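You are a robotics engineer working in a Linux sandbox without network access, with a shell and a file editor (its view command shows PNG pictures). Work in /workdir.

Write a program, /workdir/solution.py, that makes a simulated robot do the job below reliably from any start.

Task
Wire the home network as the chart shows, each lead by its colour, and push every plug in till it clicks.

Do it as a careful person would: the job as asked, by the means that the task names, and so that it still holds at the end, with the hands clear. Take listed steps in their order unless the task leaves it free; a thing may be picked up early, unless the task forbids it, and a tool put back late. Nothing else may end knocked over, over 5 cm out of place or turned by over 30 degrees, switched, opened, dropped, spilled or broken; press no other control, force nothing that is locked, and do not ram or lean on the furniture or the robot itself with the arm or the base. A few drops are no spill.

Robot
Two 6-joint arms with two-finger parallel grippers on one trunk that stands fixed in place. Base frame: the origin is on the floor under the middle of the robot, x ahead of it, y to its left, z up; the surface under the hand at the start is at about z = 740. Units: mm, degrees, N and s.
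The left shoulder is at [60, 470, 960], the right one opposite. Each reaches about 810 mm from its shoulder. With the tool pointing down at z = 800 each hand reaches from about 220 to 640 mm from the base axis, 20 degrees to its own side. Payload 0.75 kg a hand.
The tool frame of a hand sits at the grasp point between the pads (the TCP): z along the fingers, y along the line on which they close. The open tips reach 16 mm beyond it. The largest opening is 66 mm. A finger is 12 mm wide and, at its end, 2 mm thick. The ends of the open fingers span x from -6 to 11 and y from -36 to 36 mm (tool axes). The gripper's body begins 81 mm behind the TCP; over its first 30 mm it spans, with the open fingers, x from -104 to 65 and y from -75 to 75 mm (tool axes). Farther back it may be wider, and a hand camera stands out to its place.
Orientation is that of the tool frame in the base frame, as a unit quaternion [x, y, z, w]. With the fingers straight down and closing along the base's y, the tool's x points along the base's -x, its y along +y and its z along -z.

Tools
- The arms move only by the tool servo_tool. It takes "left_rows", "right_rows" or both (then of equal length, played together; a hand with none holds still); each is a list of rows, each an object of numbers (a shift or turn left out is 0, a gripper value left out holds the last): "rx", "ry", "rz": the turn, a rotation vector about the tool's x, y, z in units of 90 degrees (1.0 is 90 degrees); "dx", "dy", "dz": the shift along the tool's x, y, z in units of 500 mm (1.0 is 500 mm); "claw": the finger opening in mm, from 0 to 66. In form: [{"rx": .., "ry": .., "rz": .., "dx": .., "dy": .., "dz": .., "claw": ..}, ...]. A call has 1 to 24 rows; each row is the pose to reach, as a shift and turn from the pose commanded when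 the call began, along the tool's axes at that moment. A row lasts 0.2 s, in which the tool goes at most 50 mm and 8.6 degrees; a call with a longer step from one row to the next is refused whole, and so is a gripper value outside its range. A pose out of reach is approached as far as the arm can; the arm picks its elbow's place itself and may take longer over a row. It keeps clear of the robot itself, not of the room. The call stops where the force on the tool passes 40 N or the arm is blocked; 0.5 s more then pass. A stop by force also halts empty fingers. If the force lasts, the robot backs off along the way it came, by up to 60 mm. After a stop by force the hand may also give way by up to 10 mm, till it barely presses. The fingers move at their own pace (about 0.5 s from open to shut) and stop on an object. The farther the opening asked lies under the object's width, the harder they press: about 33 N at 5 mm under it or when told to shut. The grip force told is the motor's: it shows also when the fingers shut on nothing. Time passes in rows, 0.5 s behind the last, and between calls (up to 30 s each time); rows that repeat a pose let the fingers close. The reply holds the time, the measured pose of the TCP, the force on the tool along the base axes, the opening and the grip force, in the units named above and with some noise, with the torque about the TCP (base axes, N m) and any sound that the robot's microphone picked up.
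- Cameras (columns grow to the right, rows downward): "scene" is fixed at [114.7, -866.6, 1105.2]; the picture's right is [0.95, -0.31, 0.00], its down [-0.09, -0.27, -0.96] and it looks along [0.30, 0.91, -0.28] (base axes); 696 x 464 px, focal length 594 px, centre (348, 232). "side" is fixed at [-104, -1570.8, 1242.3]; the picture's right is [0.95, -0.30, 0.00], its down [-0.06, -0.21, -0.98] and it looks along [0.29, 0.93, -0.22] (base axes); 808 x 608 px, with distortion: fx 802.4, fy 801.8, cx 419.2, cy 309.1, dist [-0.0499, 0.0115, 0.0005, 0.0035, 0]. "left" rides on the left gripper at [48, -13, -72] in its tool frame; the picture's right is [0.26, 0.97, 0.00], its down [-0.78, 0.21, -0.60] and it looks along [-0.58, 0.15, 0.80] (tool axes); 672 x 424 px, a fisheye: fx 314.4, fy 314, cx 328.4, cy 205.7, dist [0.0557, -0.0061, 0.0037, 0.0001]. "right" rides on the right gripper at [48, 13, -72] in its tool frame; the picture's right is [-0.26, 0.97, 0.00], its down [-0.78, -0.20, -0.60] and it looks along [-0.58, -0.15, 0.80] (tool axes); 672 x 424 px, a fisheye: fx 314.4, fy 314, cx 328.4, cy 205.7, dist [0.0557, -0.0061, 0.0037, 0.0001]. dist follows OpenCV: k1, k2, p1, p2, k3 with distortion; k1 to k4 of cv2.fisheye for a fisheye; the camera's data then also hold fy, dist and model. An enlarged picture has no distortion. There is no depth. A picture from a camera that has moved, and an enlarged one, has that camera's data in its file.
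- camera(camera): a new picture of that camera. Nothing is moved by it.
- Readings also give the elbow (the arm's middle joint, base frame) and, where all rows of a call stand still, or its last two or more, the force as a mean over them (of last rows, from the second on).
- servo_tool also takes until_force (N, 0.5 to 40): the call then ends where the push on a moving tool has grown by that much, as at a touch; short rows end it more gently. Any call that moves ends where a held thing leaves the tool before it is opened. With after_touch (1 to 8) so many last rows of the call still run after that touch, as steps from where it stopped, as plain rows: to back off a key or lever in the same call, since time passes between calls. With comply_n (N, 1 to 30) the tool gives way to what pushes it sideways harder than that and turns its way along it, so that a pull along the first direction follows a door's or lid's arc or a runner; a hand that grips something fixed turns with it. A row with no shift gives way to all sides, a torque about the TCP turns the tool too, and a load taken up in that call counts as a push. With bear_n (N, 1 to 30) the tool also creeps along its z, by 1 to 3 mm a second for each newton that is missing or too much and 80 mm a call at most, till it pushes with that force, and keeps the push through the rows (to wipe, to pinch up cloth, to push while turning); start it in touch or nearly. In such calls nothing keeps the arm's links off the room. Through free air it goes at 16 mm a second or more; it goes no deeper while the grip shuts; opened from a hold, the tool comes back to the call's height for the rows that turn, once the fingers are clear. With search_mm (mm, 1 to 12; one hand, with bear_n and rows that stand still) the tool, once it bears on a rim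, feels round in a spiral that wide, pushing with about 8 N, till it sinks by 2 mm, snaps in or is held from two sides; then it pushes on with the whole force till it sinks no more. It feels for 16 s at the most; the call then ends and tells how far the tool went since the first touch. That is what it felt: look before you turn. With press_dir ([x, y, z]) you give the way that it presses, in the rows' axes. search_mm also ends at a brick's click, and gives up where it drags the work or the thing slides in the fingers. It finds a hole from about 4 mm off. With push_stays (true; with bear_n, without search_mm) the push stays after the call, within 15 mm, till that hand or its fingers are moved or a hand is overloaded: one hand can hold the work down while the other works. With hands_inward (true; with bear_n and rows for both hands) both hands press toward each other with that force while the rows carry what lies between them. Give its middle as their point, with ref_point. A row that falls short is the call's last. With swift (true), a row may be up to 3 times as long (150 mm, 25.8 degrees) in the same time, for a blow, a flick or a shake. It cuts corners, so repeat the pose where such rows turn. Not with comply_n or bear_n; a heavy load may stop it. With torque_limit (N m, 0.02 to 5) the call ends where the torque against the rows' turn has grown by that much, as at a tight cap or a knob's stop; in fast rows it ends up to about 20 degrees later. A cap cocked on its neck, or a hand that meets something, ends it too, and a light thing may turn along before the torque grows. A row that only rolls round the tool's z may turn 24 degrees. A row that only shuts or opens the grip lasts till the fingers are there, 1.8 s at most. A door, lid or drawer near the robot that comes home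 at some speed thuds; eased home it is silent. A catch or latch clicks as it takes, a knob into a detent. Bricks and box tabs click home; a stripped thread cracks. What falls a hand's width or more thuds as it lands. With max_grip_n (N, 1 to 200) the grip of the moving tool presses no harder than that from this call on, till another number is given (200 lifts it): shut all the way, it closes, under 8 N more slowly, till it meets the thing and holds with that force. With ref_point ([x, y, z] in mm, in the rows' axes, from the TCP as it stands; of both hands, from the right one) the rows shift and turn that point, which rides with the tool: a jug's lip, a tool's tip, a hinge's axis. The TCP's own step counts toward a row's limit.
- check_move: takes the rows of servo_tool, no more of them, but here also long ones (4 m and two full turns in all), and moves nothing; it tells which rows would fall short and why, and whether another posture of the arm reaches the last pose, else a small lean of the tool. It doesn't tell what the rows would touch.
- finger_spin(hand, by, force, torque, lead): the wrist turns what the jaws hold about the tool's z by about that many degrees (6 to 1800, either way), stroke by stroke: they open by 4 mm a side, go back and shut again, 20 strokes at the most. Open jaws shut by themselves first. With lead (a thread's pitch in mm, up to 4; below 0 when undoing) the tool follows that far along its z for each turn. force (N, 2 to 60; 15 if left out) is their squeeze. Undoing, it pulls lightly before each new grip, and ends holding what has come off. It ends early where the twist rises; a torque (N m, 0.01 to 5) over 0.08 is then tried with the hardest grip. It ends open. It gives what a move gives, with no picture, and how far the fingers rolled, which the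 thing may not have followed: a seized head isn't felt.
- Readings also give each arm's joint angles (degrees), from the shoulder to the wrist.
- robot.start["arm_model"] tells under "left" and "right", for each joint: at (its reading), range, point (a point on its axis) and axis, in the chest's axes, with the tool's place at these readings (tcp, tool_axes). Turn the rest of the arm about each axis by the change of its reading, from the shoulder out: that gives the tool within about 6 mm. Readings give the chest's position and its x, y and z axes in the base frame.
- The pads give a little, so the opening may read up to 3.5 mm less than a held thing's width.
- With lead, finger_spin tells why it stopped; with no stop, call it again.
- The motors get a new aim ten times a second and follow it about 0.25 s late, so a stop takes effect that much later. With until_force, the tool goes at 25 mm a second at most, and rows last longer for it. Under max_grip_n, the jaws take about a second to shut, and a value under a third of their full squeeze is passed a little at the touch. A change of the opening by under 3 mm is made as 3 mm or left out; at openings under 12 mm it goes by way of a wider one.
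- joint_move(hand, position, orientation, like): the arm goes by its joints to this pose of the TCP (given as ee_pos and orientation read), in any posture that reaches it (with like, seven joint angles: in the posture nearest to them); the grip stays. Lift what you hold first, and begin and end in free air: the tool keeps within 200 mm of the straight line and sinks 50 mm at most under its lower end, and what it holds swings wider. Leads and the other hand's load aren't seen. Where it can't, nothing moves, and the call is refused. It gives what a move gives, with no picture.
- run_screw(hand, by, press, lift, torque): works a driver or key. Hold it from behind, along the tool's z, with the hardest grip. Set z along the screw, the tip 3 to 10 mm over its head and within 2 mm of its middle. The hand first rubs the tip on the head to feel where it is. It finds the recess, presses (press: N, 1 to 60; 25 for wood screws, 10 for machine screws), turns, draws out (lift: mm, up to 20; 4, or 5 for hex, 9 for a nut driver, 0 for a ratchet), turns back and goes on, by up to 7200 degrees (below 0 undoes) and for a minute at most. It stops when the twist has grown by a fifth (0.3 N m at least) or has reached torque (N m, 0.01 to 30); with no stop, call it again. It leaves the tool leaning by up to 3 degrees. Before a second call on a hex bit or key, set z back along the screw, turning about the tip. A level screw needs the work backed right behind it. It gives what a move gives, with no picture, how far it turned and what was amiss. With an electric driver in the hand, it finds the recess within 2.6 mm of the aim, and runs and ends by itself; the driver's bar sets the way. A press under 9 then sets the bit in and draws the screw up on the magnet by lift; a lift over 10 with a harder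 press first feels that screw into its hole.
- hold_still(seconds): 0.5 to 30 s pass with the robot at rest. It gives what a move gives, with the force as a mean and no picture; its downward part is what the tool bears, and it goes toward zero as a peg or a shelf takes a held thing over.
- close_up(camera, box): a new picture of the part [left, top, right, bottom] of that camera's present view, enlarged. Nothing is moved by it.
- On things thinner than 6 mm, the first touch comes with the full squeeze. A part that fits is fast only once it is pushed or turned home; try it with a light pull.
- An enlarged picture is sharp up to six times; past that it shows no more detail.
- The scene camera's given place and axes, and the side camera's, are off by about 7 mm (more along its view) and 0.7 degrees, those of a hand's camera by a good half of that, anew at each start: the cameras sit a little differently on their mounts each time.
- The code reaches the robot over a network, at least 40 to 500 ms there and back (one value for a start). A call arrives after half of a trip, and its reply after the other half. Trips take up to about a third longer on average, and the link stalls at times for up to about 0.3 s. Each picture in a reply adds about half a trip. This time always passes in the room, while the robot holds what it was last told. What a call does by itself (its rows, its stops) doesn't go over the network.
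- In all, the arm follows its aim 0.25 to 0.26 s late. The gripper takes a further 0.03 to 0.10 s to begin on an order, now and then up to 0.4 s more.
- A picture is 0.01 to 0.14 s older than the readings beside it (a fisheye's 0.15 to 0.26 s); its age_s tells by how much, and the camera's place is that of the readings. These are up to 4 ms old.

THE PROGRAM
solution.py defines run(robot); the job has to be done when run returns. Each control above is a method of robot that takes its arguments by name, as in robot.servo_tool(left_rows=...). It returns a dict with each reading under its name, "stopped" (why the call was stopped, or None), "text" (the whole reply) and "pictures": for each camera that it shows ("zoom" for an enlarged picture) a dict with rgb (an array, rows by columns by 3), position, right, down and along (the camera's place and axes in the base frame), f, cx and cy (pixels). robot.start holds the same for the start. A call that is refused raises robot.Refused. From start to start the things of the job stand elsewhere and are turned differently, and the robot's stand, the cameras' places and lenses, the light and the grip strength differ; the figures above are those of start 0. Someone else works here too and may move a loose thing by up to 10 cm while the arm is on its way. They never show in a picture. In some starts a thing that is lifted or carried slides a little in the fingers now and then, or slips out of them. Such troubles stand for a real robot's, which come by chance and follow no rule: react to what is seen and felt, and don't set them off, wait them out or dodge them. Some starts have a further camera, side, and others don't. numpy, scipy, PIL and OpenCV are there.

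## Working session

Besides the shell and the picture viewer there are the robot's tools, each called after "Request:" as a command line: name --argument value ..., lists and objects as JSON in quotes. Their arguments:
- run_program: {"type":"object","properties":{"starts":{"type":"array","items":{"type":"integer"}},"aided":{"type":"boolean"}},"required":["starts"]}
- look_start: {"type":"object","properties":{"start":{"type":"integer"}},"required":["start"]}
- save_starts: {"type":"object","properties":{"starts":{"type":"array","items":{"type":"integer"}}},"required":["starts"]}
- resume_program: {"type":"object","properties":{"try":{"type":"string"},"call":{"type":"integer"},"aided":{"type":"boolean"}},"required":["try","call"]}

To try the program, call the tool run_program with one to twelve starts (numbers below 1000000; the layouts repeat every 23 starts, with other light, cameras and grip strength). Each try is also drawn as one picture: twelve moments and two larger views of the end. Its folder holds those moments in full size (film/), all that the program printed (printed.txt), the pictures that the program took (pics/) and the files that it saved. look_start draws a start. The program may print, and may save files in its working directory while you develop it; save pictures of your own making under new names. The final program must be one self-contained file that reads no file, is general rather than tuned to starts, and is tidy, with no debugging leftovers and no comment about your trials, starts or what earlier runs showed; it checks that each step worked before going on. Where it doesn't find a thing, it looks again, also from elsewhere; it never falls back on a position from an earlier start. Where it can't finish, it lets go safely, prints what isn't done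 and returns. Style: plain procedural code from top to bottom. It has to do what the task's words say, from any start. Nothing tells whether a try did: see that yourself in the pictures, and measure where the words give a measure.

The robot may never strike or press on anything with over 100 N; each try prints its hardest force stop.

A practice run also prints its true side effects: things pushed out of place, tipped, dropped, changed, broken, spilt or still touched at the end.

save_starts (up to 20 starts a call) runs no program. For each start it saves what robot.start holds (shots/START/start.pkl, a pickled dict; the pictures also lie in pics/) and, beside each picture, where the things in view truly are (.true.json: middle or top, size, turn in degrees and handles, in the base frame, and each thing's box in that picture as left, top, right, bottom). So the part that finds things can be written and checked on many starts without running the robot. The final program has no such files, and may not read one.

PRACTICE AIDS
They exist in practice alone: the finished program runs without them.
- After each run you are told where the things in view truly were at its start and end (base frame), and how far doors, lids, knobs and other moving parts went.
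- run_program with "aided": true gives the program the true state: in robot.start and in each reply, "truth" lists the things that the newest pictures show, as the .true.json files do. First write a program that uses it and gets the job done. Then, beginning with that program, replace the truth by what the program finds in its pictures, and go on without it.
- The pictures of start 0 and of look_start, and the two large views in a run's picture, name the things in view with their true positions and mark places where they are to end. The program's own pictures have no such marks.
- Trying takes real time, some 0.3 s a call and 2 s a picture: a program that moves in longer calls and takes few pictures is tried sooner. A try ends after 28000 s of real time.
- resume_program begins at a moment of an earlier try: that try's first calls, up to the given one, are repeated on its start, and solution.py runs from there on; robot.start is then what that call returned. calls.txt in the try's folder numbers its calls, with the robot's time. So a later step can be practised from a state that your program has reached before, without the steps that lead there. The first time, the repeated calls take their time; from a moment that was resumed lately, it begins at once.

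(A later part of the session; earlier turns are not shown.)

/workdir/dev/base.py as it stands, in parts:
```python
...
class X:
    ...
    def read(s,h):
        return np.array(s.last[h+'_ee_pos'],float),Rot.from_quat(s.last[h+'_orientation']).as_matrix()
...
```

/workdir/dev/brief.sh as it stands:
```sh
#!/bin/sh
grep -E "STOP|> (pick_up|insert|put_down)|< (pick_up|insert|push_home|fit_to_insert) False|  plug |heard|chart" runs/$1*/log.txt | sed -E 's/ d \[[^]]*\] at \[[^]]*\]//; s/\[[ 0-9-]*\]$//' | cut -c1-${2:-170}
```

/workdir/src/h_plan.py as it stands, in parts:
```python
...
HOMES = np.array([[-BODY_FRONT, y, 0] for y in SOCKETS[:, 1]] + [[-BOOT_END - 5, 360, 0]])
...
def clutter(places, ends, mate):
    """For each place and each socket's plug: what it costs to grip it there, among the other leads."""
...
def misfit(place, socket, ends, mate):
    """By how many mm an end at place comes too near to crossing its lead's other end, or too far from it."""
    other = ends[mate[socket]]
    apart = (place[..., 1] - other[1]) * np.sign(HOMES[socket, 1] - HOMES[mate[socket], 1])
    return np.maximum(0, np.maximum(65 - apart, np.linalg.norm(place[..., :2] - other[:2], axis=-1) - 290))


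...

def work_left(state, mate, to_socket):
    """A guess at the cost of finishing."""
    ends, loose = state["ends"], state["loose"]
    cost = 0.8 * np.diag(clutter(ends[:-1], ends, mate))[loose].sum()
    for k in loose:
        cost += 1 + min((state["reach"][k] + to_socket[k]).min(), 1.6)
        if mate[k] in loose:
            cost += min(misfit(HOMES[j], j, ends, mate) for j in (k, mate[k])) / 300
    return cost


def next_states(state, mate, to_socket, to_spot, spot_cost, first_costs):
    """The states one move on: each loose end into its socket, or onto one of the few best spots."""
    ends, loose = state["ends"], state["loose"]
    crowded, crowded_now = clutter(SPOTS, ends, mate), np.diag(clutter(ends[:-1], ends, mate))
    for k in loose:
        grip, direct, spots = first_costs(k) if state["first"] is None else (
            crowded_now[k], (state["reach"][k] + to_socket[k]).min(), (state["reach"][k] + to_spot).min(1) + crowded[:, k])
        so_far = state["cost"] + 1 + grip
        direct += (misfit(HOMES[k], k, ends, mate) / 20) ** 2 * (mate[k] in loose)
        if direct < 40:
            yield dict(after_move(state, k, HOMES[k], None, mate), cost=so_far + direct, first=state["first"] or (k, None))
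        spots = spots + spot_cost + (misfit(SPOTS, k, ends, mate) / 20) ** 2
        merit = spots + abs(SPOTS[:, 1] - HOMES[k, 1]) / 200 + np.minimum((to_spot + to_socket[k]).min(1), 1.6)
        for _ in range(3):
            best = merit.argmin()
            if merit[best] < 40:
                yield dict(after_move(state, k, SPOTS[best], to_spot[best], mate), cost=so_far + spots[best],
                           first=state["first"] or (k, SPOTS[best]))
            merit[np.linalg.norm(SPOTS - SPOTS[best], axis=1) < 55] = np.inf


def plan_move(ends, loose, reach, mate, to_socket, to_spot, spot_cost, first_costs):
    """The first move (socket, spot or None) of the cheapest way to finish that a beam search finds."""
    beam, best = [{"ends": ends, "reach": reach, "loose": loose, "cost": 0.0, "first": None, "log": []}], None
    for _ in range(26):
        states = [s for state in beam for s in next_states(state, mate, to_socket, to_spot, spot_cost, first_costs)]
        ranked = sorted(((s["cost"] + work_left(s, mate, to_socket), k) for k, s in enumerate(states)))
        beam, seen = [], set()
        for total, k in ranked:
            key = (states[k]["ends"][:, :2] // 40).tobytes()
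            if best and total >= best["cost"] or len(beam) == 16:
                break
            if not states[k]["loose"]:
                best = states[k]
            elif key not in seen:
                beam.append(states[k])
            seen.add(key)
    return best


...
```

```bash
cd /workdir && python3 - <<'EOF'
s=open('src/h_plan.py').read()
a=s.index('def work_left'); b=s.index('def next_states')
s=s[:a]+'''def work_left(state, mate, to_socket):
    """A guess at the cost of finishing."""
    ends, loose = state["ends"], state["loose"]
    cost = 0.8 * np.diag(clutter(ends[:-1], ends, mate))[loose].sum()
    for k in loose:
        reach = state["reach"][k]
        cost += 1 + min((reach + to_socket[k]).min(), reach.min() + 1.4, 9)
        if mate[k] in loose:
            off = min(misfit(HOMES[j], j, ends, mate) for j in (k, mate[k]))
            cost += 0.5 * min((off / 20) ** 2, 1.2 + off / 150)
    return cost


'''+s[b:]
s=s.replace('''"first": None, "log": []}], None
''','''"first": None, "log": []}], None
    seen = set()
''').replace('''        beam, seen = [], set()
''','''        beam = []
''').replace('''key = (states[k]["ends"][:, :2] // 40).tobytes()''','''key = (states[k]["ends"][:, :2] // 40).tobytes(), len(states[k]["loose"])''')
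open('src/h_plan.py','w').write(s)
EOF
python3 dev/t_plan.py $(seq 0 22) 2>&1 | cut -c1-330
```

```text
0 0.3s 1.6s n=14 cost=21.4 yB(-55,120) gA(-105,-60) wB! rA! bB(-55,-140) rB! bA(-55,-260)[1.4] bB(-155,-80)[0.7] bA! bB! yA![1.5] gB![2.7] yB! gA!
[[ inf  inf  inf  inf 1.75 0.1  0.   0.   0.08]
 [0.   0.   0.   0.   0.43  inf  inf  inf  inf]]
1 0.3s 1.2s n=13 cost=23.1 gA(-55,-100)[0.6] gB(-130,-20) wB! yB! yA! gA! rB! bB(-55,-140)[2.3] bA(-55,-200)[3.0] rA![1.5] gB! bB![1.9] bA!
2 0.3s 1.4s n=13 cost=20.2 gB(-55,140) yB! gA(-155,-100)[0.8] yA! bB(-55,-120)[1.1] rB! rA! gB![0.7] gA! bA![2.4] bB(-130,0)[0.7] wB! bB!
3 0.3s 1.4s n=13 cost=17.6 bB(-80,-20)[0.9] bA! gA(-155,0)[0.7] rA! rB! wB! yB(-55,140) yA! gA(-130,-80)[0.6] bB! gB![0.8] yB! gA!
4 0.3s 1.5s n=15 cost=23.2 gA(-55,-120) gB(-130,60) gB! wB! yB! yA(-105,40)[0.7] rB! bB(-105,-180)[2.0] bA(-55,-240)[2.8] yA! bB(-105,20) bA! rA! gA! bB!
5 0.3s 1.6s n=15 cost=23.1 gA(-105,-20) gB(-130,60) gA(-55,-200) gB! wB! yB! yA(-105,40) rB! bB(-55,-140)[1.3] rA! gA! bA(-55,-200)[3.1] yA! bB![1.9] bA!
6 0.3s 1.3s n=13 cost=18.6 yB! gA(-80,-60) yA! bB(-105,-100)[0.8] gB(-105,0)[0.9] rA! gA! rB(-55,-100) bA! gB! bB![0.9] rB! wB![1.0]
7 0.3s 1.8s n=15 cost=20.6 bA(-55,-240) wB! gA(-55,-40) yB(-55,60) gA(-130,-120)[1.0] yA(-55,0) rB! rA! gB! yB! yA![1.1] bB(-105,20)[1.1] bA! gA![0.7] bB!
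8 0.3s 1.5s n=14 cost=19.3 rA(-130,-280) gA(-130,-140)[1.6] bB(-155,-40) bA! wB! yB! yA(-105,40) rB! rA! gB(-130,-80) yA! gA![1.2] gB! bB!
9 0.3s 1.1s n=11 cost=14.3 gA(-55,-220) bB(-105,-60) wB! yB! bA! rA! yA! bB! gB![1.7] rB! gA!
10 0.3s 1.2s n=11 cost=14.1 gA(-55,-140) bB(-80,-60) wB! yB! rB! gB! bA! rA! yA! bB![0.9] gA!
11 0.3s 1.5s n=13 cost=17.0 bB(-105,-180) gA(-55,-140) wB![1.1] yB! gB(-55,0) yA! rB! bA(-80,-240)[1.0] gB! bB! bA! rA! gA!
12 0.3s 1.1s n=11 cost=15.6 rB! bB(-55,-120) wB![1.8] yB! bA! rA! gA(-55,-220)[0.6] gB! gA! yA! bB!
13 0.3s 1.5s n=14 cost=22.7 yA(-105,-60) gA(-155,-100)[1.1] bB(-55,-180)[1.2] rA! rB! bA(-55,-240)[3.6] gB! wB! yB! yA! gA! bB(-130,0) bB! bA!
14 0.3s 1.4s n=12 cost=21.3 bB(-55,-120)[2.0] gA(-130,-80) bA![1.2] wB! gB![0.7] yB! gA! rB![3.4] yA! bB(-130,0) rA![1.0] bB!
15 0.3s 1.7s n=15 cost=19.2 yA(-55,-40) gA(-130,-80) yB! gB(-55,20)[0.7] yA! bB(-55,-120) wB! rA(-55,-240) gA![0.9] bA![0.6] rB! gB! bB(-130,0) bB! rA!
16 0.3s 1.4s n=15 cost=21.0 gB(-105,100) yB(-55,60) wB! yB! yA(-130,40) gA(-55,-120) rA![0.9] bB(-55,-180)[1.9] bA(-55,-240)[0.8] rB! gB! yA! bB! bA! gA![0.6]
17 0.3s 1.4s n=12 cost=18.6 yB! gA(-155,-60) yA! bB(-80,-60) gB(-55,0) rA! rB![1.8] gA! gB! bA![1.0] bB![1.4] wB![1.0]
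18 0.3s 1.1s n=11 cost=17.6 gA(-55,-220)[1.4] gB! yB! yA! rB! bB(-55,-120)[0.8] bA![2.2] bB! rA! wB![0.9] gA!
19 0.3s 1.2s n=12 cost=20.1 yB! gB(-55,20) yA! rB! rA! bB(-155,-100)[3.3] bA![2.0] gA![1.0] bB(-130,0)[0.6] gB! wB! bB!
20 0.3s 1.3s n=14 cost=18.6 rB! gA(-55,-120) gB(-105,-20) yA! wB! yB! bB(-55,-220) bA(-55,-280)[1.8] rA! gB! bB(-55,20) bA! gA! bB!
21 0.3s 1.6s n=15 cost=19.8 yA(-80,-20) yB! rA! gA(-130,-80) bB(-55,-200)[1.5] bA(-55,-260)[1.1] wB! gB(-55,120) yA! rB! bB(-105,0) bA! gB![0.8] gA! bB!
22 0.3s 1.2s n=12 cost=16.2 wB! yB! bB(-55,-120) rB! rA![0.7] gA(-55,-180) gB![1.1] gA! bA! yA! bB(-130,0)[0.7] bB!
```

```bash
cd /workdir && grep -h -A7 "< push_home True" runs/011_start0/log.txt runs/011_start3/log.txt | grep -v "^--" | cut -c1-150 | head -50; echo; grep -h -B6 "< push_home True" runs/011_start0/log.txt | cut -c1-230 | head -16
```

```text
  [51] < push_home True
 [51] < insert True
 [52] . l d [0. 0. 0.] at [ -8.9 238.1  48.4] nose [ 15.4 238.1  36.4] [-0.   1.7 -0. ] F [-14.3   2.7   3.3] gap 32.2    [-27  27  47]
 [53] . l d [-18.2  -0.5  59.9] at [-22.6 244.9 100. ]  F [ 0.8  0.6 -2.9] gap 31.8    [-24  32  43]
 [54] . l d [ 0.  0. 20.] at [-22.  244.2 119.4]  F [-0.5  0.2 -2.3] gap 31.8    [-22  35  40]
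 [55] . l d [-143.1   39.1  211.9] at [-231.5  285.1  265.6]  F [ 2.7 -0.9  0.5] gap 31.8    [ 0 77 33]
 [56] . l d [0. 0. 0.] at [-232.6  285.7  266.1]  F [ 2.9 -1.4 -0.2] gap 65.8    [ 0 77 33]
[56] < work_on filled [0]
  [96] < push_home True
 [96] < insert True
 [97] . r d [0. 0. 0.] at [ -8.4 -73.3  46.7] nose [ 16.1 -71.8  31.5] [-0.5  4.   3.7] F [-15.7   2.2  -4.8] gap 31.5    [-16  57  53]
 [98] . r d [-18.3   1.6  59.9] at [ -9.8 -89.3  54.5]  F [ 7.6 11.9 -2.4] gap 41.1  STOP stopped in row 9 (right hand): the force on the tool passed 
 [99] . r d [ 1.3  1.5 65.4] at [-14.4 -92.1 102.6]  F [ 0.3  0.6 -2.5] gap 35.4    [-16  64  51]
 [100] . r d [ 4.5  2.7 17.4] at [ -9.5 -89.5 125.1]  F [ 0.3 -1.3 -0.7] gap 35.4    [-15  67  49]
 [101] . r d [-178.4 -255.2  196.4] at [-235.4 -350.7  253.1]  F [ 2.9  1.3 -1.4] gap 35.4    [ 0 74 34]
 [102] . r d [0. 0. 0.] at [-236.7 -351.9  252.7]  F [2.2 2.5 0.7] gap 65.9    [ 0 74 34]
  [144] < push_home True
 [144] < insert True
 [145] . r d [0. 0. 0.] at [  -6.8 -385.1   47.5] nose [  19.3 -385.    34.9] [0.3 1.3 0.2] F [-11.4   0.1  -0.2] gap 31.7    [-9 26 26]
 [146] . r d [-18.1   0.4  60. ] at [ -21.7 -393.4   99.2]  F [ 0.1  0.  -2.9] gap 31.8    [-8 32 24]
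 [147] . r d [-0.   0.  20.8] at [ -22.4 -393.6  120.7]  F [ 0.4  0.  -1.4] gap 31.8    [-7 35 23]
 [148] . r d [-162.    46.5  194.2] at [-232.5 -346.2  264.6]  F [2.3 1.6 0. ] gap 31.8    [-1 76 35]
 [149] . r d [0. 0. 0.] at [-233.  -346.3  264.8]  F [3.1 2.3 0.7] gap 65.8    [-1 77 35]
[149] < work_on filled [0, 5, 8]
  [187] < push_home True
 [187] < insert True
 [188] . l d [0. 0. 0.] at [ -8.9 178.6  48.2] nose [ 17.7 178.7  35.5] [-0.3  1.1  0. ] F [-12.7   2.5   1.2] gap 31.8    [-27  31  52]
 [189] . l d [-18.   -0.5  60. ] at [-18.7 188.7  99.5]  F [ 1.  -0.2 -1.2] gap 31.8    [-24  37  48]
 [190] . l d [-0.  -0.  20.5] at [-19.3 187.4 121.3]  F [ 1.  -0.5 -2.1] gap 31.8    [-23  40  46]
 [191] . l d [-148.4   96.1  207.7] at [-229.8  283.9  268.4]  F [ 3.  -1.5 -0.3] gap 31.8    [ 0 77 33]
 [192] . l d [0. 0. 0.] at [-230.3  285.1  268.3]  F [ 1.8  0.1 -0.2] gap 65.8    [ 0 77 33]
[192] < work_on filled [0, 5, 8, 1]
  [233] < push_home True
 [233] < insert True
 [234] . l d [0. 0. 0.] at [-8.9 76.7 46.6] nose [19.5 76.2 32.3] [-0.5  1.9 -0.8] F [-8.9 -2.2 -3.2] gap 31.8    [-23  44  54]
 [235] . l d [-19.3  -1.   59.6] at [ -7.   97.6 107. ]  F [ 0.4  0.  -1.5] gap 31.8    [-23  49  52]
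 [236] . l d [-0. -0. 13.] at [ -6.9  97.6 119.8]  F [ 0.   0.3 -1. ] gap 31.8    [-22  50  51]
 [237] . l d [-161.4  188.1  207.8] at [-226.9  284.8  269.5]  F [ 2.2 -0.4  0.2] gap 31.8    [ 0 77 32]
 [238] . l d [0. 0. 0.] at [-227.3  285.7  269.5]  F [ 1.6 -1.4 -0.8] gap 65.9    [ 0 77 32]
[238] < work_on filled [0, 5, 8, 1, 2]
  [274] < push_home True
 [274] < insert True
 [275] . r d [0. 0. 0.] at [  -9.2 -175.    50.1] nose [  15.  -174.9   35.4] [-0.3  3.3  0.3] F [-16.6  -0.9  -2.4] gap 31.7    [-12  48  47]
 [276] . r d [-19.5   0.8  59.5] at [  -3.6 -204.7  102.9]  F [ 0.8  0.8 -1.9] gap 31.8    [-12  51  45]
 [277] . r d [-0.   0.  17.1] at [  -4.2 -205.8  121.3]  F [-0.2  0.4 -1.9] gap 31.8    [-12  53  44]
 [278] . r d [-178.8 -147.3  196. ] at [-232.3 -349.8  259.9]  F [1.9 1.5 0.5] gap 31.8    [ 0 75 35]
 [279] . r d [0. 0. 0.] at [-232.8 -350.1  259.8]  F [ 0.6  0.6 -0.7] gap 65.9    [ 0 75 34]
[279] < work_on filled [0, 5, 8, 1, 2, 6]
  [540] < push_home True
 [540] < insert True

  [47] . l d [7.3 0.5 0.8] at [-30.8 239.7  44.9] nose [ -6.2 239.7  33.5] [-0.2  0.3 -0.1] F [-2.2  1.7  1. ] gap 13.8    [-34  23  55]
  [48] . l d [ 3.2  0.3 -0.5] at [-27.3 240.3  44.9] nose [ -2.7 240.3  33.5] [-0.2  0.3 -0.1] F [-2.3  1.3  0. ] gap 13.8    [-34  23  55]
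  [48] > push_home left False
   [49] . l d [0. 0. 0.] at [-21.3 240.   44.7] nose [  3.2 240.1  33. ] [-0.1  0.9  0.2] F [-10.7   4.3   5. ] gap 13.8 {'bear_n': 8, 'comply_n': 3}   [-32  24  52]
   [50] . l d [0. 0. 0.] at [-20.2 240.1  45.1] nose [  4.1 240.2  33.1] [0.3 1.6 0.1] F [-13.1   3.6   3.7] gap 13.8 {'bear_n': 13, 'comply_n': 3}   [-30  25  50]
   [51] . l d [0. 0. 0.] at [-15.5 240.3  45. ] nose [  8.7 240.4  32.7] [ 0.7  2.4 -0.1] F [-22.2   6.6   6.1] gap 13.8 {'bear_n': 18, 'comply_n': 3}  ['heard: snap'] [-27  27  47]
  [51] < push_home True
--
  [91] > push_home right False
   [92] . r d [0. 0. 0.] at [-22.9 -74.7  44.7] nose [  2.4 -75.   30.8] [-0.9  1.2 -0.3] F [-11.4  -9.7   6. ] gap 13.8 {'bear_n': 8, 'comply_n': 3}   [-21  54  62]
   [93] . r d [0. 0. 0.] at [-18.8 -75.2  45.3] nose [  6.3 -75.4  31. ] [-1.1  2.   0.3] F [-16.6 -12.7   4.5] gap 13.8 {'bear_n': 13, 'comply_n': 3}   [-20  56  60]
   [94] . r d [0. 0. 0.] at [-17.4 -76.   45.5] nose [  7.5 -75.8  30.9] [-1.2  2.7  1.1] F [-16.8 -12.4  -0.6] gap 13.8 {'bear_n': 18, 'comply_n': 3}   [-19  56  58]
   [95] . r d [0. 0. 0.] at [-13.2 -76.6  45.7] nose [ 11.5 -75.9  30.7] [-1.5  3.5  2.5] F [-22.7 -12.1   1.5] gap 13.8 {'bear_n': 24, 'comply_n': 3}   [-18  57  55]
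   [96] . r d [0. 0. 0.] at [-10.4 -76.3  45.5] nose [ 14.  -75.4  30.1] [-1.3  4.5  2.8] F [-22.7  -4.4   8.7] gap 14.1 {'bear_n': 30, 'comply_n': 3}  ['heard: snap'] [-16  58  53]
  [96] < push_home True
--
```

```bash
cd /workdir && grep -n "STOP" runs/011_start34/log.txt | cut -c1-250 | head; dev/brief.sh 011_start34 140 | grep -v "  plug" | head -50
```

```text
470:   [314] . l d [0. 0. 0.] at [-17.4  74.4  41.6] nose [11.  74.7 32.6] [ 0.3  1.1 -0. ] F [-0.9 -0.3  5.2] gap 13.8 {'bear_n': 10, 'search_mm': 3} STOP stopped in row 6 (left hand): it sank and bears again, or is held from two sides; the commande
548:   [370] . l d [0. 0. 0.] at [-15.9 -76.   46.7] nose [  6.8 -75.5  32.4] [ 1.7  1.7 -0.1] F [-1.4  0.7 -2.9] gap 13.8 {'bear_n': 10, 'search_mm': 3} STOP stopped in row 6 (left hand): it sank and bears again, or is held from two sides; the comma
552:   [374] . l d [0. 0. 0.] at [-13.3 -76.3  46.4] nose [  8.3 -75.9  30.5] [ 3.3  5.9 -1.4] F [-0.1 -0.2  6.3] gap 13.9 {'bear_n': 24, 'comply_n': 3} STOP stopped in row 5 (left hand): the force on the tool passed its limit at 40 N (the readings a
553:   [375] . l d [0. 0. 0.] at [-12.2 -76.8  46.3] nose [  8.8 -75.7  29.6] [ 4.5  8.1 -0.6] F [ 0.9 -2.   7. ] gap 14.1 {'bear_n': 30, 'comply_n': 3} STOP stopped in row 5 (left hand): the force on the tool passed its limit at 40 N (the readings a
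554:   [376] . l d [0. 0. 0.] at [-11.1 -77.6  46.1] nose [  9.2 -75.7  28.6] [ 6.2 10.6  0.2] F [ 2.6 -2.   6.2] gap 14.4 {'bear_n': 30, 'comply_n': 3} STOP stopped in row 5 (left hand): the force on the tool passed its limit at 40 N (the readings a
662:   [449] . r d [0. 0. 0.] at [ -18.4 -179.9   44.3] nose [   7.3 -180.4   32.1] [-0.9  1.3 -0.5] F [-0.5 -1.1  4.3] gap 13.8 {'bear_n': 10, 'search_mm': 3} STOP stopped in row 6 (right hand): it sank and bears again, or is held from two sides; th
748:  [515] . r d [ 47.8 -84.8  -4.6] at [ -88.6 -317.2   43.6] nose [ -61.4 -321.5   30.6] [-1.2  1.8 -8.4] F [ 3.2  4.2 -0.7] gap 13.9  STOP stopped in row 6 (right hand): the force on the tool passed its limit at 40 N (the readings are from after 
752:  [517] . r d [-1. -0. 17.] at [ -84.6 -314.5   69.8] nose [ -57.4 -318.6   56.6] [-1.7  2.3 -7.7] F [ 13.2   9.1 -12.8] gap 13.9  STOP stopped in row 2 (right hand): the force on the tool passed its limit at 40 N (the readings are from after the
754:  [519] . r d [ 2.7  1.9 59.9] at [ -84.9 -319.1   79.3]  F [  6.3   5.2 -10.1] gap 29.3  STOP stopped in row 8 (right hand): the force on the tool passed its limit at 40 N (the readings are from after the  [-26  47  67]
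757: [521] . r d [ 1.7  1.4 35.4] at [ -82.5 -319.5   85.3]  F [ 10.5   8.9 -13.7] gap 32.2  STOP stopped in row 2 (right hand): the force on the tool passed its limit at 45 N (the readings are from after the  [-24  51  64]
[11] chart {'white': [0], 'yellow': [1, 2], 'blue': [3, 6], 'green': [4, 7], 'red': [5, 8]}
 [20] > pick_up left yellow@[-92.2  19.3   7.6] h12 25 False 
 [33] > insert left 1 
   [49] . l nose [ 13.  179.5  31.7] [ 0.7  2.6 -0. ] F [-23.9   3.7   3.6] gap 13.8 {'bear_n': 24, 'comply_n': 3}  ['heard: snap'] 
 [62] > pick_up left white@[-79.4 231.3   7.5] h-5 20 False 
 [74] > insert left 0 
  [82] < fit_to_insert False
 [82] < insert False
 [82] > put_down left <[-145.   220.     7.5] [ 0.  0. 25.]>
 [103] > pick_up left white@[-135.9  223.2    7.7] h-19 20 False 
 [117] > insert left 0 
   [132] . l nose [  8.2 239.7  32.3] [ 0.7  4.6 -0.3] F [-25.8   4.1   1.6] gap 13.8 {'bear_n': 24, 'comply_n': 3}  ['heard: snap'] 
 [145] > pick_up left green@[-89.5  -8.2   7.5] h-3 20 False [1,0]
 [158] > put_down left <[-120.  -120.     7.5] [0. 0. 0.]>
 [181] > pick_up left green@[-79.6  79.6   7.4] h22 25 False [1,0]
 [195] > insert left 4 [1,0]
   [210] . l nose [ 13.  -26.2  32.2] [ 0.2  2.9 -1. ] F [-24.2  10.7   3.9] gap 13.9 {'bear_n': 24, 'comply_n': 3}  ['heard: snap'] 
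 [226] > pick_up right green@[-114.7 -131.3    7.4] h-30 25 False [1,0,4]
 [238] > insert right 7 [1,0,4]
   [258] . r nose [  13.5 -284.8   31.1] [-0.8  3.   1.2] F [-22.4  -8.4   3.6] gap 13.9 {'bear_n': 24, 'comply_n': 3}  ['heard: snap'] 
 [272] > pick_up left yellow@[ -37.5 -109.9    7.6] h-54 25 False [1,0,4,7]
 [284] > insert left 2 [1,0,4,7]
  [302] < push_home False
   [314] . l nose [11.  74.7 32.6] [ 0.3  1.1 -0. ] F [-0.9 -0.3  5.2] gap 13.8 {'bear_n': 10, 'search_mm': 3} STOP stopped in row 6 (left h
 [328] > pick_up left red@[-102.5  -93.4    7.4] h-20 25 False [1,0,4,7,2]
 [342] > insert left 5 [1,0,4,7,2]
  [355] < push_home False
   [370] . l nose [  6.8 -75.5  32.4] [ 1.7  1.7 -0.1] F [-1.4  0.7 -2.9] gap 13.8 {'bear_n': 10, 'search_mm': 3} STOP stopped in row 6 (lef
   [374] . l nose [  8.3 -75.9  30.5] [ 3.3  5.9 -1.4] F [-0.1 -0.2  6.3] gap 13.9 {'bear_n': 24, 'comply_n': 3} STOP stopped in row 5 (left
   [375] . l nose [  8.8 -75.7  29.6] [ 4.5  8.1 -0.6] F [ 0.9 -2.   7. ] gap 14.1 {'bear_n': 30, 'comply_n': 3} STOP stopped in row 5 (left
   [376] . l nose [  9.2 -75.7  28.6] [ 6.2 10.6  0.2] F [ 2.6 -2.   6.2] gap 14.4 {'bear_n': 30, 'comply_n': 3} STOP stopped in row 5 (left
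  [376] < push_home False
  [381] < fit_to_insert False
 [381] < insert False
 [381] > put_down left <[-120.     0.     7.5] [0. 0. 0.]>
 [403] > pick_up right blue@[ -87.5 -418.9    7.5] h22 20 False [1,0,4,7,2]
 [415] > insert right 6 [1,0,4,7,2]
  [430] < push_home False
  [439] < push_home False
   [449] . r nose [   7.3 -180.4   32.1] [-0.9  1.3 -0.5] F [-0.5 -1.1  4.3] gap 13.8 {'bear_n': 10, 'search_mm': 3} STOP stopped in row 6 (
   [452] . r nose [  13.1 -179.9   30.4] [-1.3  3.5  1. ] F [-6.7  2.2  4.4] gap 13.9 {'bear_n': 18, 'comply_n': 3}  ['heard: snap'] 
 [467] > pick_up right blue@[-106.5 -296.     7.6] h-47 40 False [1,0,4,7,2,6]
 [480] > put_down right <[ -70.  -120.     7.5] [0. 0. 0.]>
 [502] > pick_up right red@[ -72.9 -280.5    7.5] h-39 25 False [1,0,4,7,2,6]
 [513] > insert right 8 [1,0,4,7,2,6]
  [515] . r nose [ -61.4 -321.5   30.6] [-1.2  1.8 -8.4] F [ 3.2  4.2 -0.7] gap 13.9  STOP stopped in row 6 (right hand): the force on the t
 [515] < insert False
 [515] > put_down right <[-120.  -360.     7.5] [0. 0. 0.]>
  [517] . r nose [ -57.4 -318.6   56.6] [-1.7  2.3 -7.7] F [ 13.2   9.1 -12.8] gap 13.9  STOP stopped in row 2 (right hand): the force on th
  [519] . r  F [  6.3   5.2 -10.1] gap 29.3  STOP stopped in row 8 (right hand): the force on the tool passed its limit at 40 N (the reading
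```

```bash
cd /workdir && sed -n '440,472p;515,556p' runs/011_start34/log.txt | sed -E 's/ at \[[^]]*\]//; s/STOP stopped in row . \((left|right) hand\)://' | cut -c1-215
```

```text
   [293] fit pic 75 yellow <[1.4 0.1 9.2] [   0.8 -143.5   -0.1]> 0.67 
   [293] fit pic 75 yellow <[1.5 0.1 9.4] [   1.5 -149.4   -0. ]> 0.62 
   [293] fit pic 75 yellow <[ 1.8 -0.  10.9] [   0.1 -109.5    0.1]> 0.44 
  [293] held True <[-35.8  72.6  35.7] [-1.5 -4.4 -0.7]> TRUE [-35.  72.  35.] h0.0 t91
  [293] < fit_to_insert True
  [294] . l d [-0.8  2.2 -2.3] nose [-13.7  74.8  33.1] [ 0.  -0.  -0.2] F [-2.1  1.7  0.3] gap 13.8    [-59  24  90]
  [295] . l d [ 7.7  0.2 -0.1] nose [-5.9 73.9 32.2] [ 0.  -0.  -0.2] F [-2.2  3.2  0.2] gap 13.8    [-57  24  88]
  [296] . l d [2.9 1.1 0.8] nose [-2.6 74.6 34.2] [ 0.  -0.  -0.2] F [-1.8  1.2  0.9] gap 13.8    [-56  24  86]
  [297] . l d [ 0.1  0.4 -1.2] nose [-2.4 76.7 33.6] [ 0.2 -0.  -0. ] F [-1.9  1.6  0.7] gap 13.8    [-57  24  86]
  [298] . l d [-0.1 -1.7 -0.6] nose [-2.8 73.6 32.1] [ 0.  -0.  -0.2] F [-1.6  1.9  0.9] gap 13.8    [-57  24  87]
  [299] . l d [0.3 1.4 0.9] nose [-3.3 77.1 33. ] [ 0.2 -0.  -0. ] F [-1.8  1.7  1.5] gap 13.8    [-57  24  87]
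  [300] . l d [ 0.8 -2.1  0. ] nose [-0.9 73.8 32.8] [ 0.  -0.  -0.2] F [-3.4  1.3  1.3] gap 13.8    [-56  24  86]
  [301] . l d [-1.6  1.2  0.2] nose [-2.4 74.4 31.8] [ 0.1 -0.  -0.1] F [-1.9  2.2  1.4] gap 13.8    [-57  24  87]
  [301] > push_home left False
   [302] . l d [0. 0. 0.] nose [-0.5 70.7 27.7] [ 0.3  0.7 -0.5] F [-11.9   4.5   5.1] gap 13.8 {'bear_n': 8, 'comply_n': 3}   [-54  24  84]
  [302] < push_home False
  [303] . l d [-22.   -0.2   0. ] nose [-14.2  77.7  22.3] [0.8 0.7 0.2] F [ 3.4 -1.9 -2.3] gap 13.8    [-59  24  90]
  [304] . l d [ 0.9 -2.3 10.4] nose [-15.2  73.1  43.2] [-0.7 -0.5 -0.4] F [-2.5  1.7  1. ] gap 13.8    [-58  24  90]
  [305] . l d [  2.3   1.6 -10. ] nose [-12.4  74.7  33.5] [-0.6 -0.7 -0.4] F [-1.7  2.1  0.9] gap 13.8    [-61  23  92]
  [307] look pic 76 left True (79, 0.75) [-523.4 -136.5 -739.2] [-1.  -1.2  1.9]
   [307] fit pic 77 yellow <[1.6 0.2 9.4] [   0.4 -141.8    0.1]> 0.95 
  [307] held True <[-36.8  75.4  31.8] [-0.5  3.2  0.4]> TRUE [-36.  75.  32.] h1.0 t87
  [307] < fit_to_insert True
  [308] . l d [-0.7 -0.4  1. ] nose [-11.6  75.   32.2] [-0.   0.   0.2] F [-2.3  1.8  1.2] gap 13.8    [-72  23 103]
  [309] . l d [ 5.6 -0.1  0.8] nose [-7.1 74.7 33.3] [-0.   0.1  0.1] F [-1.7  2.1  0.9] gap 13.8    [-71  23 101]
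  [310] . l d [ 4.1  0.3 -0.3] nose [-2.4 75.6 33.3] [-0.   0.   0.2] F [-2.4  1.7  0.8] gap 13.8    [-70  23 100]
  [311] . l d [-0.1 -0.6 -0.3] nose [-3.4 74.3 32.3] [-0.   0.   0.1] F [-2.5  1.1  1.1] gap 13.8    [-70  23 100]
  [312] . l d [0.9 0.7 0.7] nose [-2.6 75.6 33.2] [-0.   0.   0.1] F [-2.6  0.8  2. ] gap 13.8    [-70  23 100]
  [313] . l d [ 0.1 -0.6 -0.2] nose [-2.7 75.4 33.3] [-0.   0.2  0.2] F [-2.4  1.3  0.8] gap 13.8    [-70  23 100]
  [313] > push_home left True
   [314] . l d [0. 0. 0.] nose [11.  74.7 32.6] [ 0.3  1.1 -0. ] F [-0.9 -0.3  5.2] gap 13.8 {'bear_n': 10, 'search_mm': 3}  it sank and bears again, or is held from two sides; the commanded pose is now th ['the lef
  [314] < push_home True
 [314] < insert True
  [347] look pic 85 left True (108, 0.77) [-525.1 -136.2 -739.4] [-0.6 -1.   2.3]
   [347] fit pic 86 red <[ 6.   0.3 12.6] [   0.3 -154.5    0.2]> 0.9 
  [347] held True <[-64.5 -78.1  67. ] [-1.6 -1.3 -0.2]> TRUE [-64. -78.  67.] h0.0 t92
  [347] < fit_to_insert True
  [348] . l d [ 26.8   3.9 -34.7] nose [-15.5 -72.4  28.4] [ 0.5  0.4 -0.2] F [-3.3  3.5  0.3] gap 13.8    [-24  47  61]
  [349] . l d [ 2.4 -2.6  4.5] nose [-14.5 -74.8  32.5] [ 0.4  0.4 -0.4] F [-3.4  3.9 -0.2] gap 13.8    [-24  48  61]
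  [351] look pic 87 left True (81, 0.84) [-525.1 -135.7 -739.5] [-0.4 -0.8  2.3]
   [351] fit pic 88 red <[ 6.1  0.2 12.2] [   0.2 -154.8    0.3]> 0.93 
  [351] held True <[-38.8 -74.2  32.8] [ 0.7  0.3 -0.3]> TRUE [-38. -75.  33.] h0.0 t90
  [351] < fit_to_insert True
  [352] . l d [ 8.8 -0.7  0.3] nose [ -5.6 -76.2  32.5] [0.4 0.4 0.2] F [-2.6  3.2  0. ] gap 13.8    [-23  50  59]
  [353] . l d [2.6 1.2 0.5] nose [ -2.9 -75.2  32.8] [0.5 0.4 0.2] F [-3.7  3.5  0.1] gap 13.8    [-23  50  59]
  [353] > push_home left False
   [354] . l d [0. 0. 0.] nose [  1.9 -75.8  32.1] [0.9 1.1 0.6] F [-10.8   7.4   7.1] gap 13.8 {'bear_n': 8, 'comply_n': 3}   [-22  52  58]
   [355] . l d [0. 0. 0.] nose [  2.1 -75.9  32.2] [ 1.2  1.9 -0. ] F [-14.2   9.6   5.4] gap 13.8 {'bear_n': 13, 'comply_n': 3}   [-21  53  56]
  [355] < push_home False
  [356] . l d [-24.1  -0.1  -0.2] nose [ -6.4 -63.7  25.4] [1.4 1.5 0.3] F [ 3.3 -3.8 -1.6] gap 13.8    [-23  49  59]
  [357] . l d [ -7.4 -10.5   7.1] nose [-12.7 -77.7  47. ] [-0.8 -0.9 -0.4] F [-2.7  2.2  0.5] gap 13.8    [-24  47  61]
  [358] . l d [ -0.1   2.3 -13.6] nose [-12.2 -75.2  35.8] [-0.9 -0.9 -0.4] F [-3.5  3.1  0.2] gap 13.8    [-25  46  62]
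  [359] . l d [-0.6 -0.1 -2.4] nose [-14.5 -75.2  32. ] [-0.3 -0.3  0.2] F [-3.5  4.3  0.9] gap 13.8    [-24  47  62]
  [361] look pic 89 left True (81, 0.84) [-524.9 -135.5 -739.6] [-0.5 -0.7  2.3]
   [361] fit pic 90 red <[ 6.1  0.2 12.2] [  -0.2 -156.7    0.5]> 0.97 
  [361] held True <[-38.3 -75.2  31.9] [-0.3 -2.2  0.5]> TRUE [-38. -75.  32.] h1.0 t93
  [361] < fit_to_insert True
  [362] . l d [1.9 0.1 1. ] nose [-13.4 -75.3  32.8] [ 0.1 -0.1 -0.1] F [-3.3  3.   0.4] gap 13.8    [-21  49  58]
  [363] . l d [7.4 0.3 0.2] nose [ -5.4 -75.6  32.1] [ 0.2 -0.1 -0.1] F [-3.   3.   0.4] gap 13.8    [-21  50  57]
  [364] . l d [2.4 0.6 0.9] nose [ -2.8 -74.8  33.6] [ 0.1 -0.1 -0.1] F [-3.5  3.8  1.3] gap 13.8    [-21  50  56]
  [365] . l d [ 0.3 -0.2 -0.6] nose [ -4.3 -74.1  31.9] [ 0.2 -0.1 -0.1] F [-3.5  4.1  0.9] gap 13.8    [-21  50  57]
  [366] . l d [ 1.8 -0.9  1.1] nose [ -0.9 -75.9  34.9] [ 0.1 -0.1 -0.1] F [-3.1  3.9  0. ] gap 13.8    [-20  51  56]
  [367] . l d [-1.6  0.9 -1.9] nose [ -3.  -74.7  31.6] [ 0.1 -0.1 -0.1] F [-3.4  3.6  1.3] gap 13.8    [-21  50  57]
  [368] . l d [ 0.5 -0.3  1.4] nose [ -2.2 -74.6  32.4] [ 0.1 -0.1 -0.1] F [-3.2  3.8  0.9] gap 13.8    [-21  50  56]
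  [369] . l d [-0.3 -0.4  0.6] nose [ -2.6 -76.1  33.8] [ 0.2 -0.1 -0.2] F [-3.3  5.   2. ] gap 13.8    [-21  51  56]
  [369] > push_home left True
   [370] . l d [0. 0. 0.] nose [  6.8 -75.5  32.4] [ 1.7  1.7 -0.1] F [-1.4  0.7 -2.9] gap 13.8 {'bear_n': 10, 'search_mm': 3}  it sank and bears again, or is held from two sides; the commanded pose is now th ['the 
   [371] . l d [0. 0. 0.] nose [  7.1 -75.6  31.9] [2.  2.5 0. ] F [-3.1  0.5  6.8] gap 13.9 {'bear_n': 8, 'comply_n': 3}   [-18  58  52]
   [372] . l d [0. 0. 0.] nose [  7.3 -75.3  31.4] [ 2.   3.1 -0.6] F [-3.3 -2.5  3.7] gap 13.9 {'bear_n': 13, 'comply_n': 3}   [-17  58  51]
   [373] . l d [0. 0. 0.] nose [  8.1 -75.8  30.9] [ 2.1  4.  -1.5] F [-7.  -1.9  3.2] gap 13.9 {'bear_n': 18, 'comply_n': 3}   [-16  59  49]
   [374] . l d [0. 0. 0.] nose [  8.3 -75.9  30.5] [ 3.3  5.9 -1.4] F [-0.1 -0.2  6.3] gap 13.9 {'bear_n': 24, 'comply_n': 3}  the force on the tool passed its limit at 40 N (the readings are from after the   [-15  
   [375] . l d [0. 0. 0.] nose [  8.8 -75.7  29.6] [ 4.5  8.1 -0.6] F [ 0.9 -2.   7. ] gap 14.1 {'bear_n': 30, 'comply_n': 3}  the force on the tool passed its limit at 40 N (the readings are from after the   [-14  
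   [376] . l d [0. 0. 0.] nose [  9.2 -75.7  28.6] [ 6.2 10.6  0.2] F [ 2.6 -2.   6.2] gap 14.4 {'bear_n': 30, 'comply_n': 3}  the force on the tool passed its limit at 40 N (the readings are from after the   [-12  
  [376] < push_home False
  [377] . l d [-31.2   0.1   0.3] nose [-24.2 -73.9  17. ] [ 6.9 11.  -0. ] F [ 6.1 -5.7 -2.2] gap 13.9    [-13  69  49]
```

```bash
cd /workdir && cat > dev/t_lineup.py <<'EOF'
import re,glob,sys,numpy as np
np.set_printoptions(precision=2,suppress=True,linewidth=200)
seqs=[];res=[]
for f in [f for a in sys.argv[1:] for f in glob.glob(f'/workdir/runs/{a}*/log.txt')]:
    cur=[];sock=None
    L=open(f).read().split('\n')
    for i,l in enumerate(L):
        m=re.search(r'\. (.) d \[([^\]]*)\] at \[[^\]]*\] nose \[([^\]]*)\]',l)
        if m and 'bear_n' not in l: cur.append(np.r_[np.array(m[2].split(),float),np.array(m[3].split(),float)])
        elif '> insert' in l: sock=int(l.split('insert')[1].split()[1]); cur=[]
        elif '> push_home' in l:
            ok=[x for x in L[i:i+12] if '< push_home' in x][0].endswith('True')
            seqs.append(np.array(cur)); res.append((cur[-1][4]-[240,180,75,25,-25,-75,-180,-285,-385][sock],cur[-1][5]-33,ok,len(cur),l.endswith('True'))); cur=[]
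        else: cur=[]
A=[];B=[]
for s in seqs:
    for k in range(1,len(s)):
        if abs(s[k,0])<4: A.append(np.r_[s[k,:3],s[k-1,:3]]);B.append(s[k,3:]-s[k-1,3:])
A=np.array(A);B=np.array(B)
G=np.linalg.lstsq(A,B,rcond=None)[0]; print(len(A));print(G,(B-A@G).std(0))
for r in res:
    if not r[2] or np.hypot(r[0],r[1])>0.65: print(np.array(r,float))
print(len(res),np.bincount([r[3] for r in res]))
EOF
python3 dev/t_lineup.py 010 011
```

```text
Traceback (most recent call last):
  File "/workdir/dev/t_lineup.py", line 12, in <module>
    ok=[x for x in L[i:i+12] if '< push_home' in x][0].endswith('True')
       ~~~~~~~~~~~~~~~~~~~~~~~~~~~~~~~~~~~~~~~~~~~~^^^
IndexError: list index out of range
```

```bash
cd /workdir && sed -i "s/L\[i:i+12\] if '< push_home' in x\]\[0\]/L[i:i+12]+['< push_home False'] if '< push_home' in x][0]/" dev/t_lineup.py && python3 dev/t_lineup.py 011
```

```text
116
[[ 1.26  0.11  0.02]
 [-0.24  1.1   0.12]
 [ 0.08 -0.07  1.58]
 [-0.07 -0.04  0.03]
 [-0.16 -0.43  0.16]
 [ 0.05 -0.07  0.3 ]] [0.61 0.69 0.6 ]
[-0.4  0.1  0.   2.   0. ]
[0.1 0.3 0.  6.  0. ]
[0.  0.1 0.  4.  0. ]
[ 0.4 -0.3  0.   2.   0. ]
[-0.4 -1.4  1.   7.   0. ]
[ 0.1 -0.7  1.   7.   0. ]
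[-0.6 -1.2  0.   8.   0. ]
[-0.2 -0.2  0.   2.   0. ]
[-1.1  0.8  0.   8.   1. ]
[0.4 0.3 0.  6.  0. ]
[ 0.4 -0.1  0.   2.   1. ]
[ 0.2 -0.3  0.   3.   0. ]
40 [ 0  0 12  5  7  4  4  6  2]
```

```bash
cd /workdir && sed -n '548p;552p' runs/011_start34/log.txt | cut -c150-900; grep -h -i "commanded" runs/00[6-9]*/printed.txt runs/011_start34/calls.txt | cut -c1-500 | sort | uniq -c | sort -rn | head -8; sed -n '50,54p' runs/011_start0/calls.txt | cut -c1-400
```

```text
 STOP stopped in row 6 (left hand): it sank and bears again, or is held from two sides; the commanded pose is now th ['the left tool went since the first touch: [5.1, 0.0, 0.1]'] [-19  56  53]
STOP stopped in row 5 (left hand): the force on the tool passed its limit at 40 N (the readings are from after the   [-15  63  47]
50 90.5 s servo_tool
51 92.5 s servo_tool
52 94.2 s servo_tool
53 96.8 s servo_tool
54 98.0 s servo_tool
```

```bash
cd /workdir && sed -n '94,99p' runs/011_start0/calls.txt; cat > solution.py <<'EOF'
import numpy as np
from scipy.spatial.transform import Rotation
np.set_printoptions(precision=1,suppress=True)
def run(robot):
    h='right'; last=[robot.start]
    def R(): return Rotation.from_quat(last[0][h+'_orientation']).as_matrix()
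    def show(tag,r):
        last[0]=r; print(tag,r['time'],np.array(r[h+'_ee_pos']),np.array(r[h+'_force']),r[h+'_finger_gap'],r['stopped'],r.get('heard'))
    def S(rows,**k): return robot.servo_tool(**{h+'_rows':rows},**k)
    def row(v): return dict(zip(('dx','dy','dz'),(np.array(v)@R()/500).tolist()))
    show('start',robot.start)
    show('relax',S([{}]*10,bear_n=1,press_dir=R()[0].tolist(),comply_n=1))
    show('relax',S([{}]*10,comply_n=1))
    show('open',S([{'claw':36}]*3))
    show('back',S([row([-9,0,2]),row([-18,0,4]),row([-18,0,4])]))
    show('up',S([row([0,0,20]),row([0,0,40]),row([0,0,56]),row([0,0,56])]))
EOF
```

```text
94 169.9 s servo_tool
95 171.9 s servo_tool
96 174.0 s servo_tool
97 175.6 s servo_tool
98 178.2 s servo_tool
99 180.0 s servo_tool
```

Request:
resume_program --try "011_start0" --call 96 --aided true

```text
start 0: the program ran to its end; ended at 185 s after 5 calls; force stops 0; side effects: none; picture: runs/012_start0/film.png
truly, at the start (base frame, mm): yellow lead middle [361.0, 80.0, 743.0]; yellow plug middle [474.0, 135.0, 747.0], turned -90.0 degrees; yellow plug middle [474.0, 25.0, 747.0], turned -90.0 degrees; blue lead middle [301.0, -324.0, 743.0]; blue plug middle [418.0, -279.0, 747.0], turned -95.0 degrees; blue plug middle [409.0, -389.0, 747.0], turned -95.0 degrees; green lead middle [292.0, 174.0, 744.0]; green plug middle [409.0, 217.0, 747.0], turned -96.0 degrees; green plug middle [398.0, 107.0, 748.0], turned -96.0 degrees; red lead middle [318.0, -196.0, 743.0]; red plug middle [392.0, -96.0, 747.0], turned -63.0 degrees; red plug middle [443.0, -193.0, 747.0], turned -63.0 degrees; white lead middle [402.0, 345.0, 748.0]; white plug middle [440.0, 271.0, 747.0], turned -82.0 degrees
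truly, at the end (base frame, mm): yellow lead middle [361.0, 80.0, 743.0]; yellow plug middle [474.0, 135.0, 747.0], turned -90.0 degrees; yellow plug middle [474.0, 25.0, 747.0], turned -90.0 degrees; blue lead middle [301.0, -324.0, 743.0]; blue plug middle [418.0, -279.0, 747.0], turned -95.0 degrees; blue plug middle [409.0, -389.0, 747.0], turned -95.0 degrees; green lead middle [292.0, 174.0, 744.0]; green plug middle [409.0, 217.0, 747.0], turned -96.0 degrees; green plug middle [398.0, 107.0, 748.0], turned -96.0 degrees; red lead middle [376.0, -88.0, 751.0]; red plug middle [513.0, -41.0, 774.0], turned -88.0 degrees; red plug middle [449.0, -190.0, 747.0], turned -110.0 degrees; white lead middle [430.0, 339.0, 755.0]; white plug middle [512.0, 275.0, 773.0], turned -90.0 degrees; wiring chart middle [763.0, 70.0, 873.0], turned -86.0 degrees
start 174.0 [510.8 -35.1 787.3] [-23.4  -4.8   8.3] 14.1 None snap
relax 176.8 [510.  -35.9 787.8] [-9.1  4.2  4. ] 14.1 None None
relax 179.6 [509.9 -35.9 787.8] [-10.8   4.7   0.5] 14.1 None None
open 181.3 [512.3 -37.1 788.7] [-8.9  2.9 -5.3] 35.4 None None
back 182.8 [511.5 -47.3 789.5] [ 7.6 15.6 -6.2] 37.6 None None
up 184.4 [527.3 -72.1 842.1] [ 1.   0.5 -1.3] 36.0 None None
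```

```bash
cd /workdir && python3 - <<'EOF'
s=open('solution.py').read()
a=s.index("    show('relax'")
s=s[:a]+'''    for k in range(4):
        p=np.array(last[0][h+'_ee_pos'])-[60,-470,0]; r=p*[1,1,0]/np.hypot(*p[:2]); t=np.cross([0,0,1],r); F=np.array(last[0][h+'_force'])
        d=2.5*(F@t)*t+0.5*(F@r)*r+0.5*F[2]*np.array([0,0,1])
        print('  F t,r,z',round(F@t,1),round(F@r,1),F[2],'d',d)
        show('relax',S([row(d/3),row(2*d/3),row(d),row(d),row(d)]))
    show('open',S([{'claw':36}]*3))
    show('back',S([row([-9,0,2]),row([-18,0,4]),row([-18,0,4])]))
    show('up',S([row([0,0,20]),row([0,0,40]),row([0,0,56]),row([0,0,56])]))
'''
open('solution.py','w').write(s)
EOF
```

```text
(no output)
```

Request:
resume_program --try "011_start0" --call 96 --aided true

```text
start 0: the program ran to its end; ended at 186 s after 7 calls; force stops 0; side effects: none; picture: runs/013_start0/film.png
truly, at the start (base frame, mm): yellow lead middle [361.0, 80.0, 743.0]; yellow plug middle [474.0, 135.0, 747.0], turned -90.0 degrees; yellow plug middle [474.0, 25.0, 747.0], turned -90.0 degrees; blue lead middle [301.0, -324.0, 743.0]; blue plug middle [418.0, -279.0, 747.0], turned -95.0 degrees; blue plug middle [409.0, -389.0, 747.0], turned -95.0 degrees; green lead middle [292.0, 174.0, 744.0]; green plug middle [409.0, 217.0, 747.0], turned -96.0 degrees; green plug middle [398.0, 107.0, 748.0], turned -96.0 degrees; red lead middle [318.0, -196.0, 743.0]; red plug middle [392.0, -96.0, 747.0], turned -63.0 degrees; red plug middle [443.0, -193.0, 747.0], turned -63.0 degrees; white lead middle [402.0, 345.0, 748.0]; white plug middle [440.0, 271.0, 747.0], turned -82.0 degrees
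truly, at the end (base frame, mm): yellow lead middle [361.0, 80.0, 743.0]; yellow plug middle [474.0, 135.0, 747.0], turned -90.0 degrees; yellow plug middle [474.0, 25.0, 747.0], turned -90.0 degrees; blue lead middle [301.0, -324.0, 743.0]; blue plug middle [418.0, -279.0, 747.0], turned -95.0 degrees; blue plug middle [409.0, -389.0, 747.0], turned -95.0 degrees; green lead middle [292.0, 174.0, 744.0]; green plug middle [409.0, 217.0, 747.0], turned -96.0 degrees; green plug middle [398.0, 107.0, 748.0], turned -96.0 degrees; red lead middle [376.0, -87.0, 750.0]; red plug middle [513.0, -40.0, 773.0], turned -90.0 degrees; red plug middle [449.0, -190.0, 747.0], turned -110.0 degrees; white lead middle [430.0, 339.0, 755.0]; white plug middle [512.0, 275.0, 773.0], turned -90.0 degrees; wiring chart middle [763.0, 70.0, 873.0], turned -86.0 degrees
start 174.0 [510.8 -35.1 787.3] [-23.4  -4.8   8.3] 14.1 None snap
  F t,r,z 12.8 -20.2 8.3 d [-29.5  16.    4.2]
relax 175.8 [509.7 -35.2 788.1] [ 2.7 14.  -6.5] 13.9 None None
  F t,r,z 8.2 11.7 -6.5 d [-10.   18.8  -3.2]
relax 177.7 [509.5 -34.7 788.6] [ -9.2  -4.2 -10.1] 13.8 None None
  F t,r,z 3.4 -9.5 -10.1 d [-9.3  2.8 -5. ]
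relax 179.5 [509.5 -34.2 787.9] [-0.7  3.1  1.3] 13.8 None None
  F t,r,z 2.7 1.7 1.3 d [-4.1  5.4  0.7]
relax 181.3 [509.3 -34.2 788.2] [-3.2 -2.2 -6.3] 13.8 None None
open 183.0 [513.2 -36.5 790.1] [-0.5 -1.3 -0.4] 35.8 None None
back 184.5 [496.1 -36.7 790.3] [ 4.7  5.  -1. ] 35.8 None None
up 186.1 [495.4 -39.2 843.2] [ 0.9  0.4 -2.1] 35.8 None None
```

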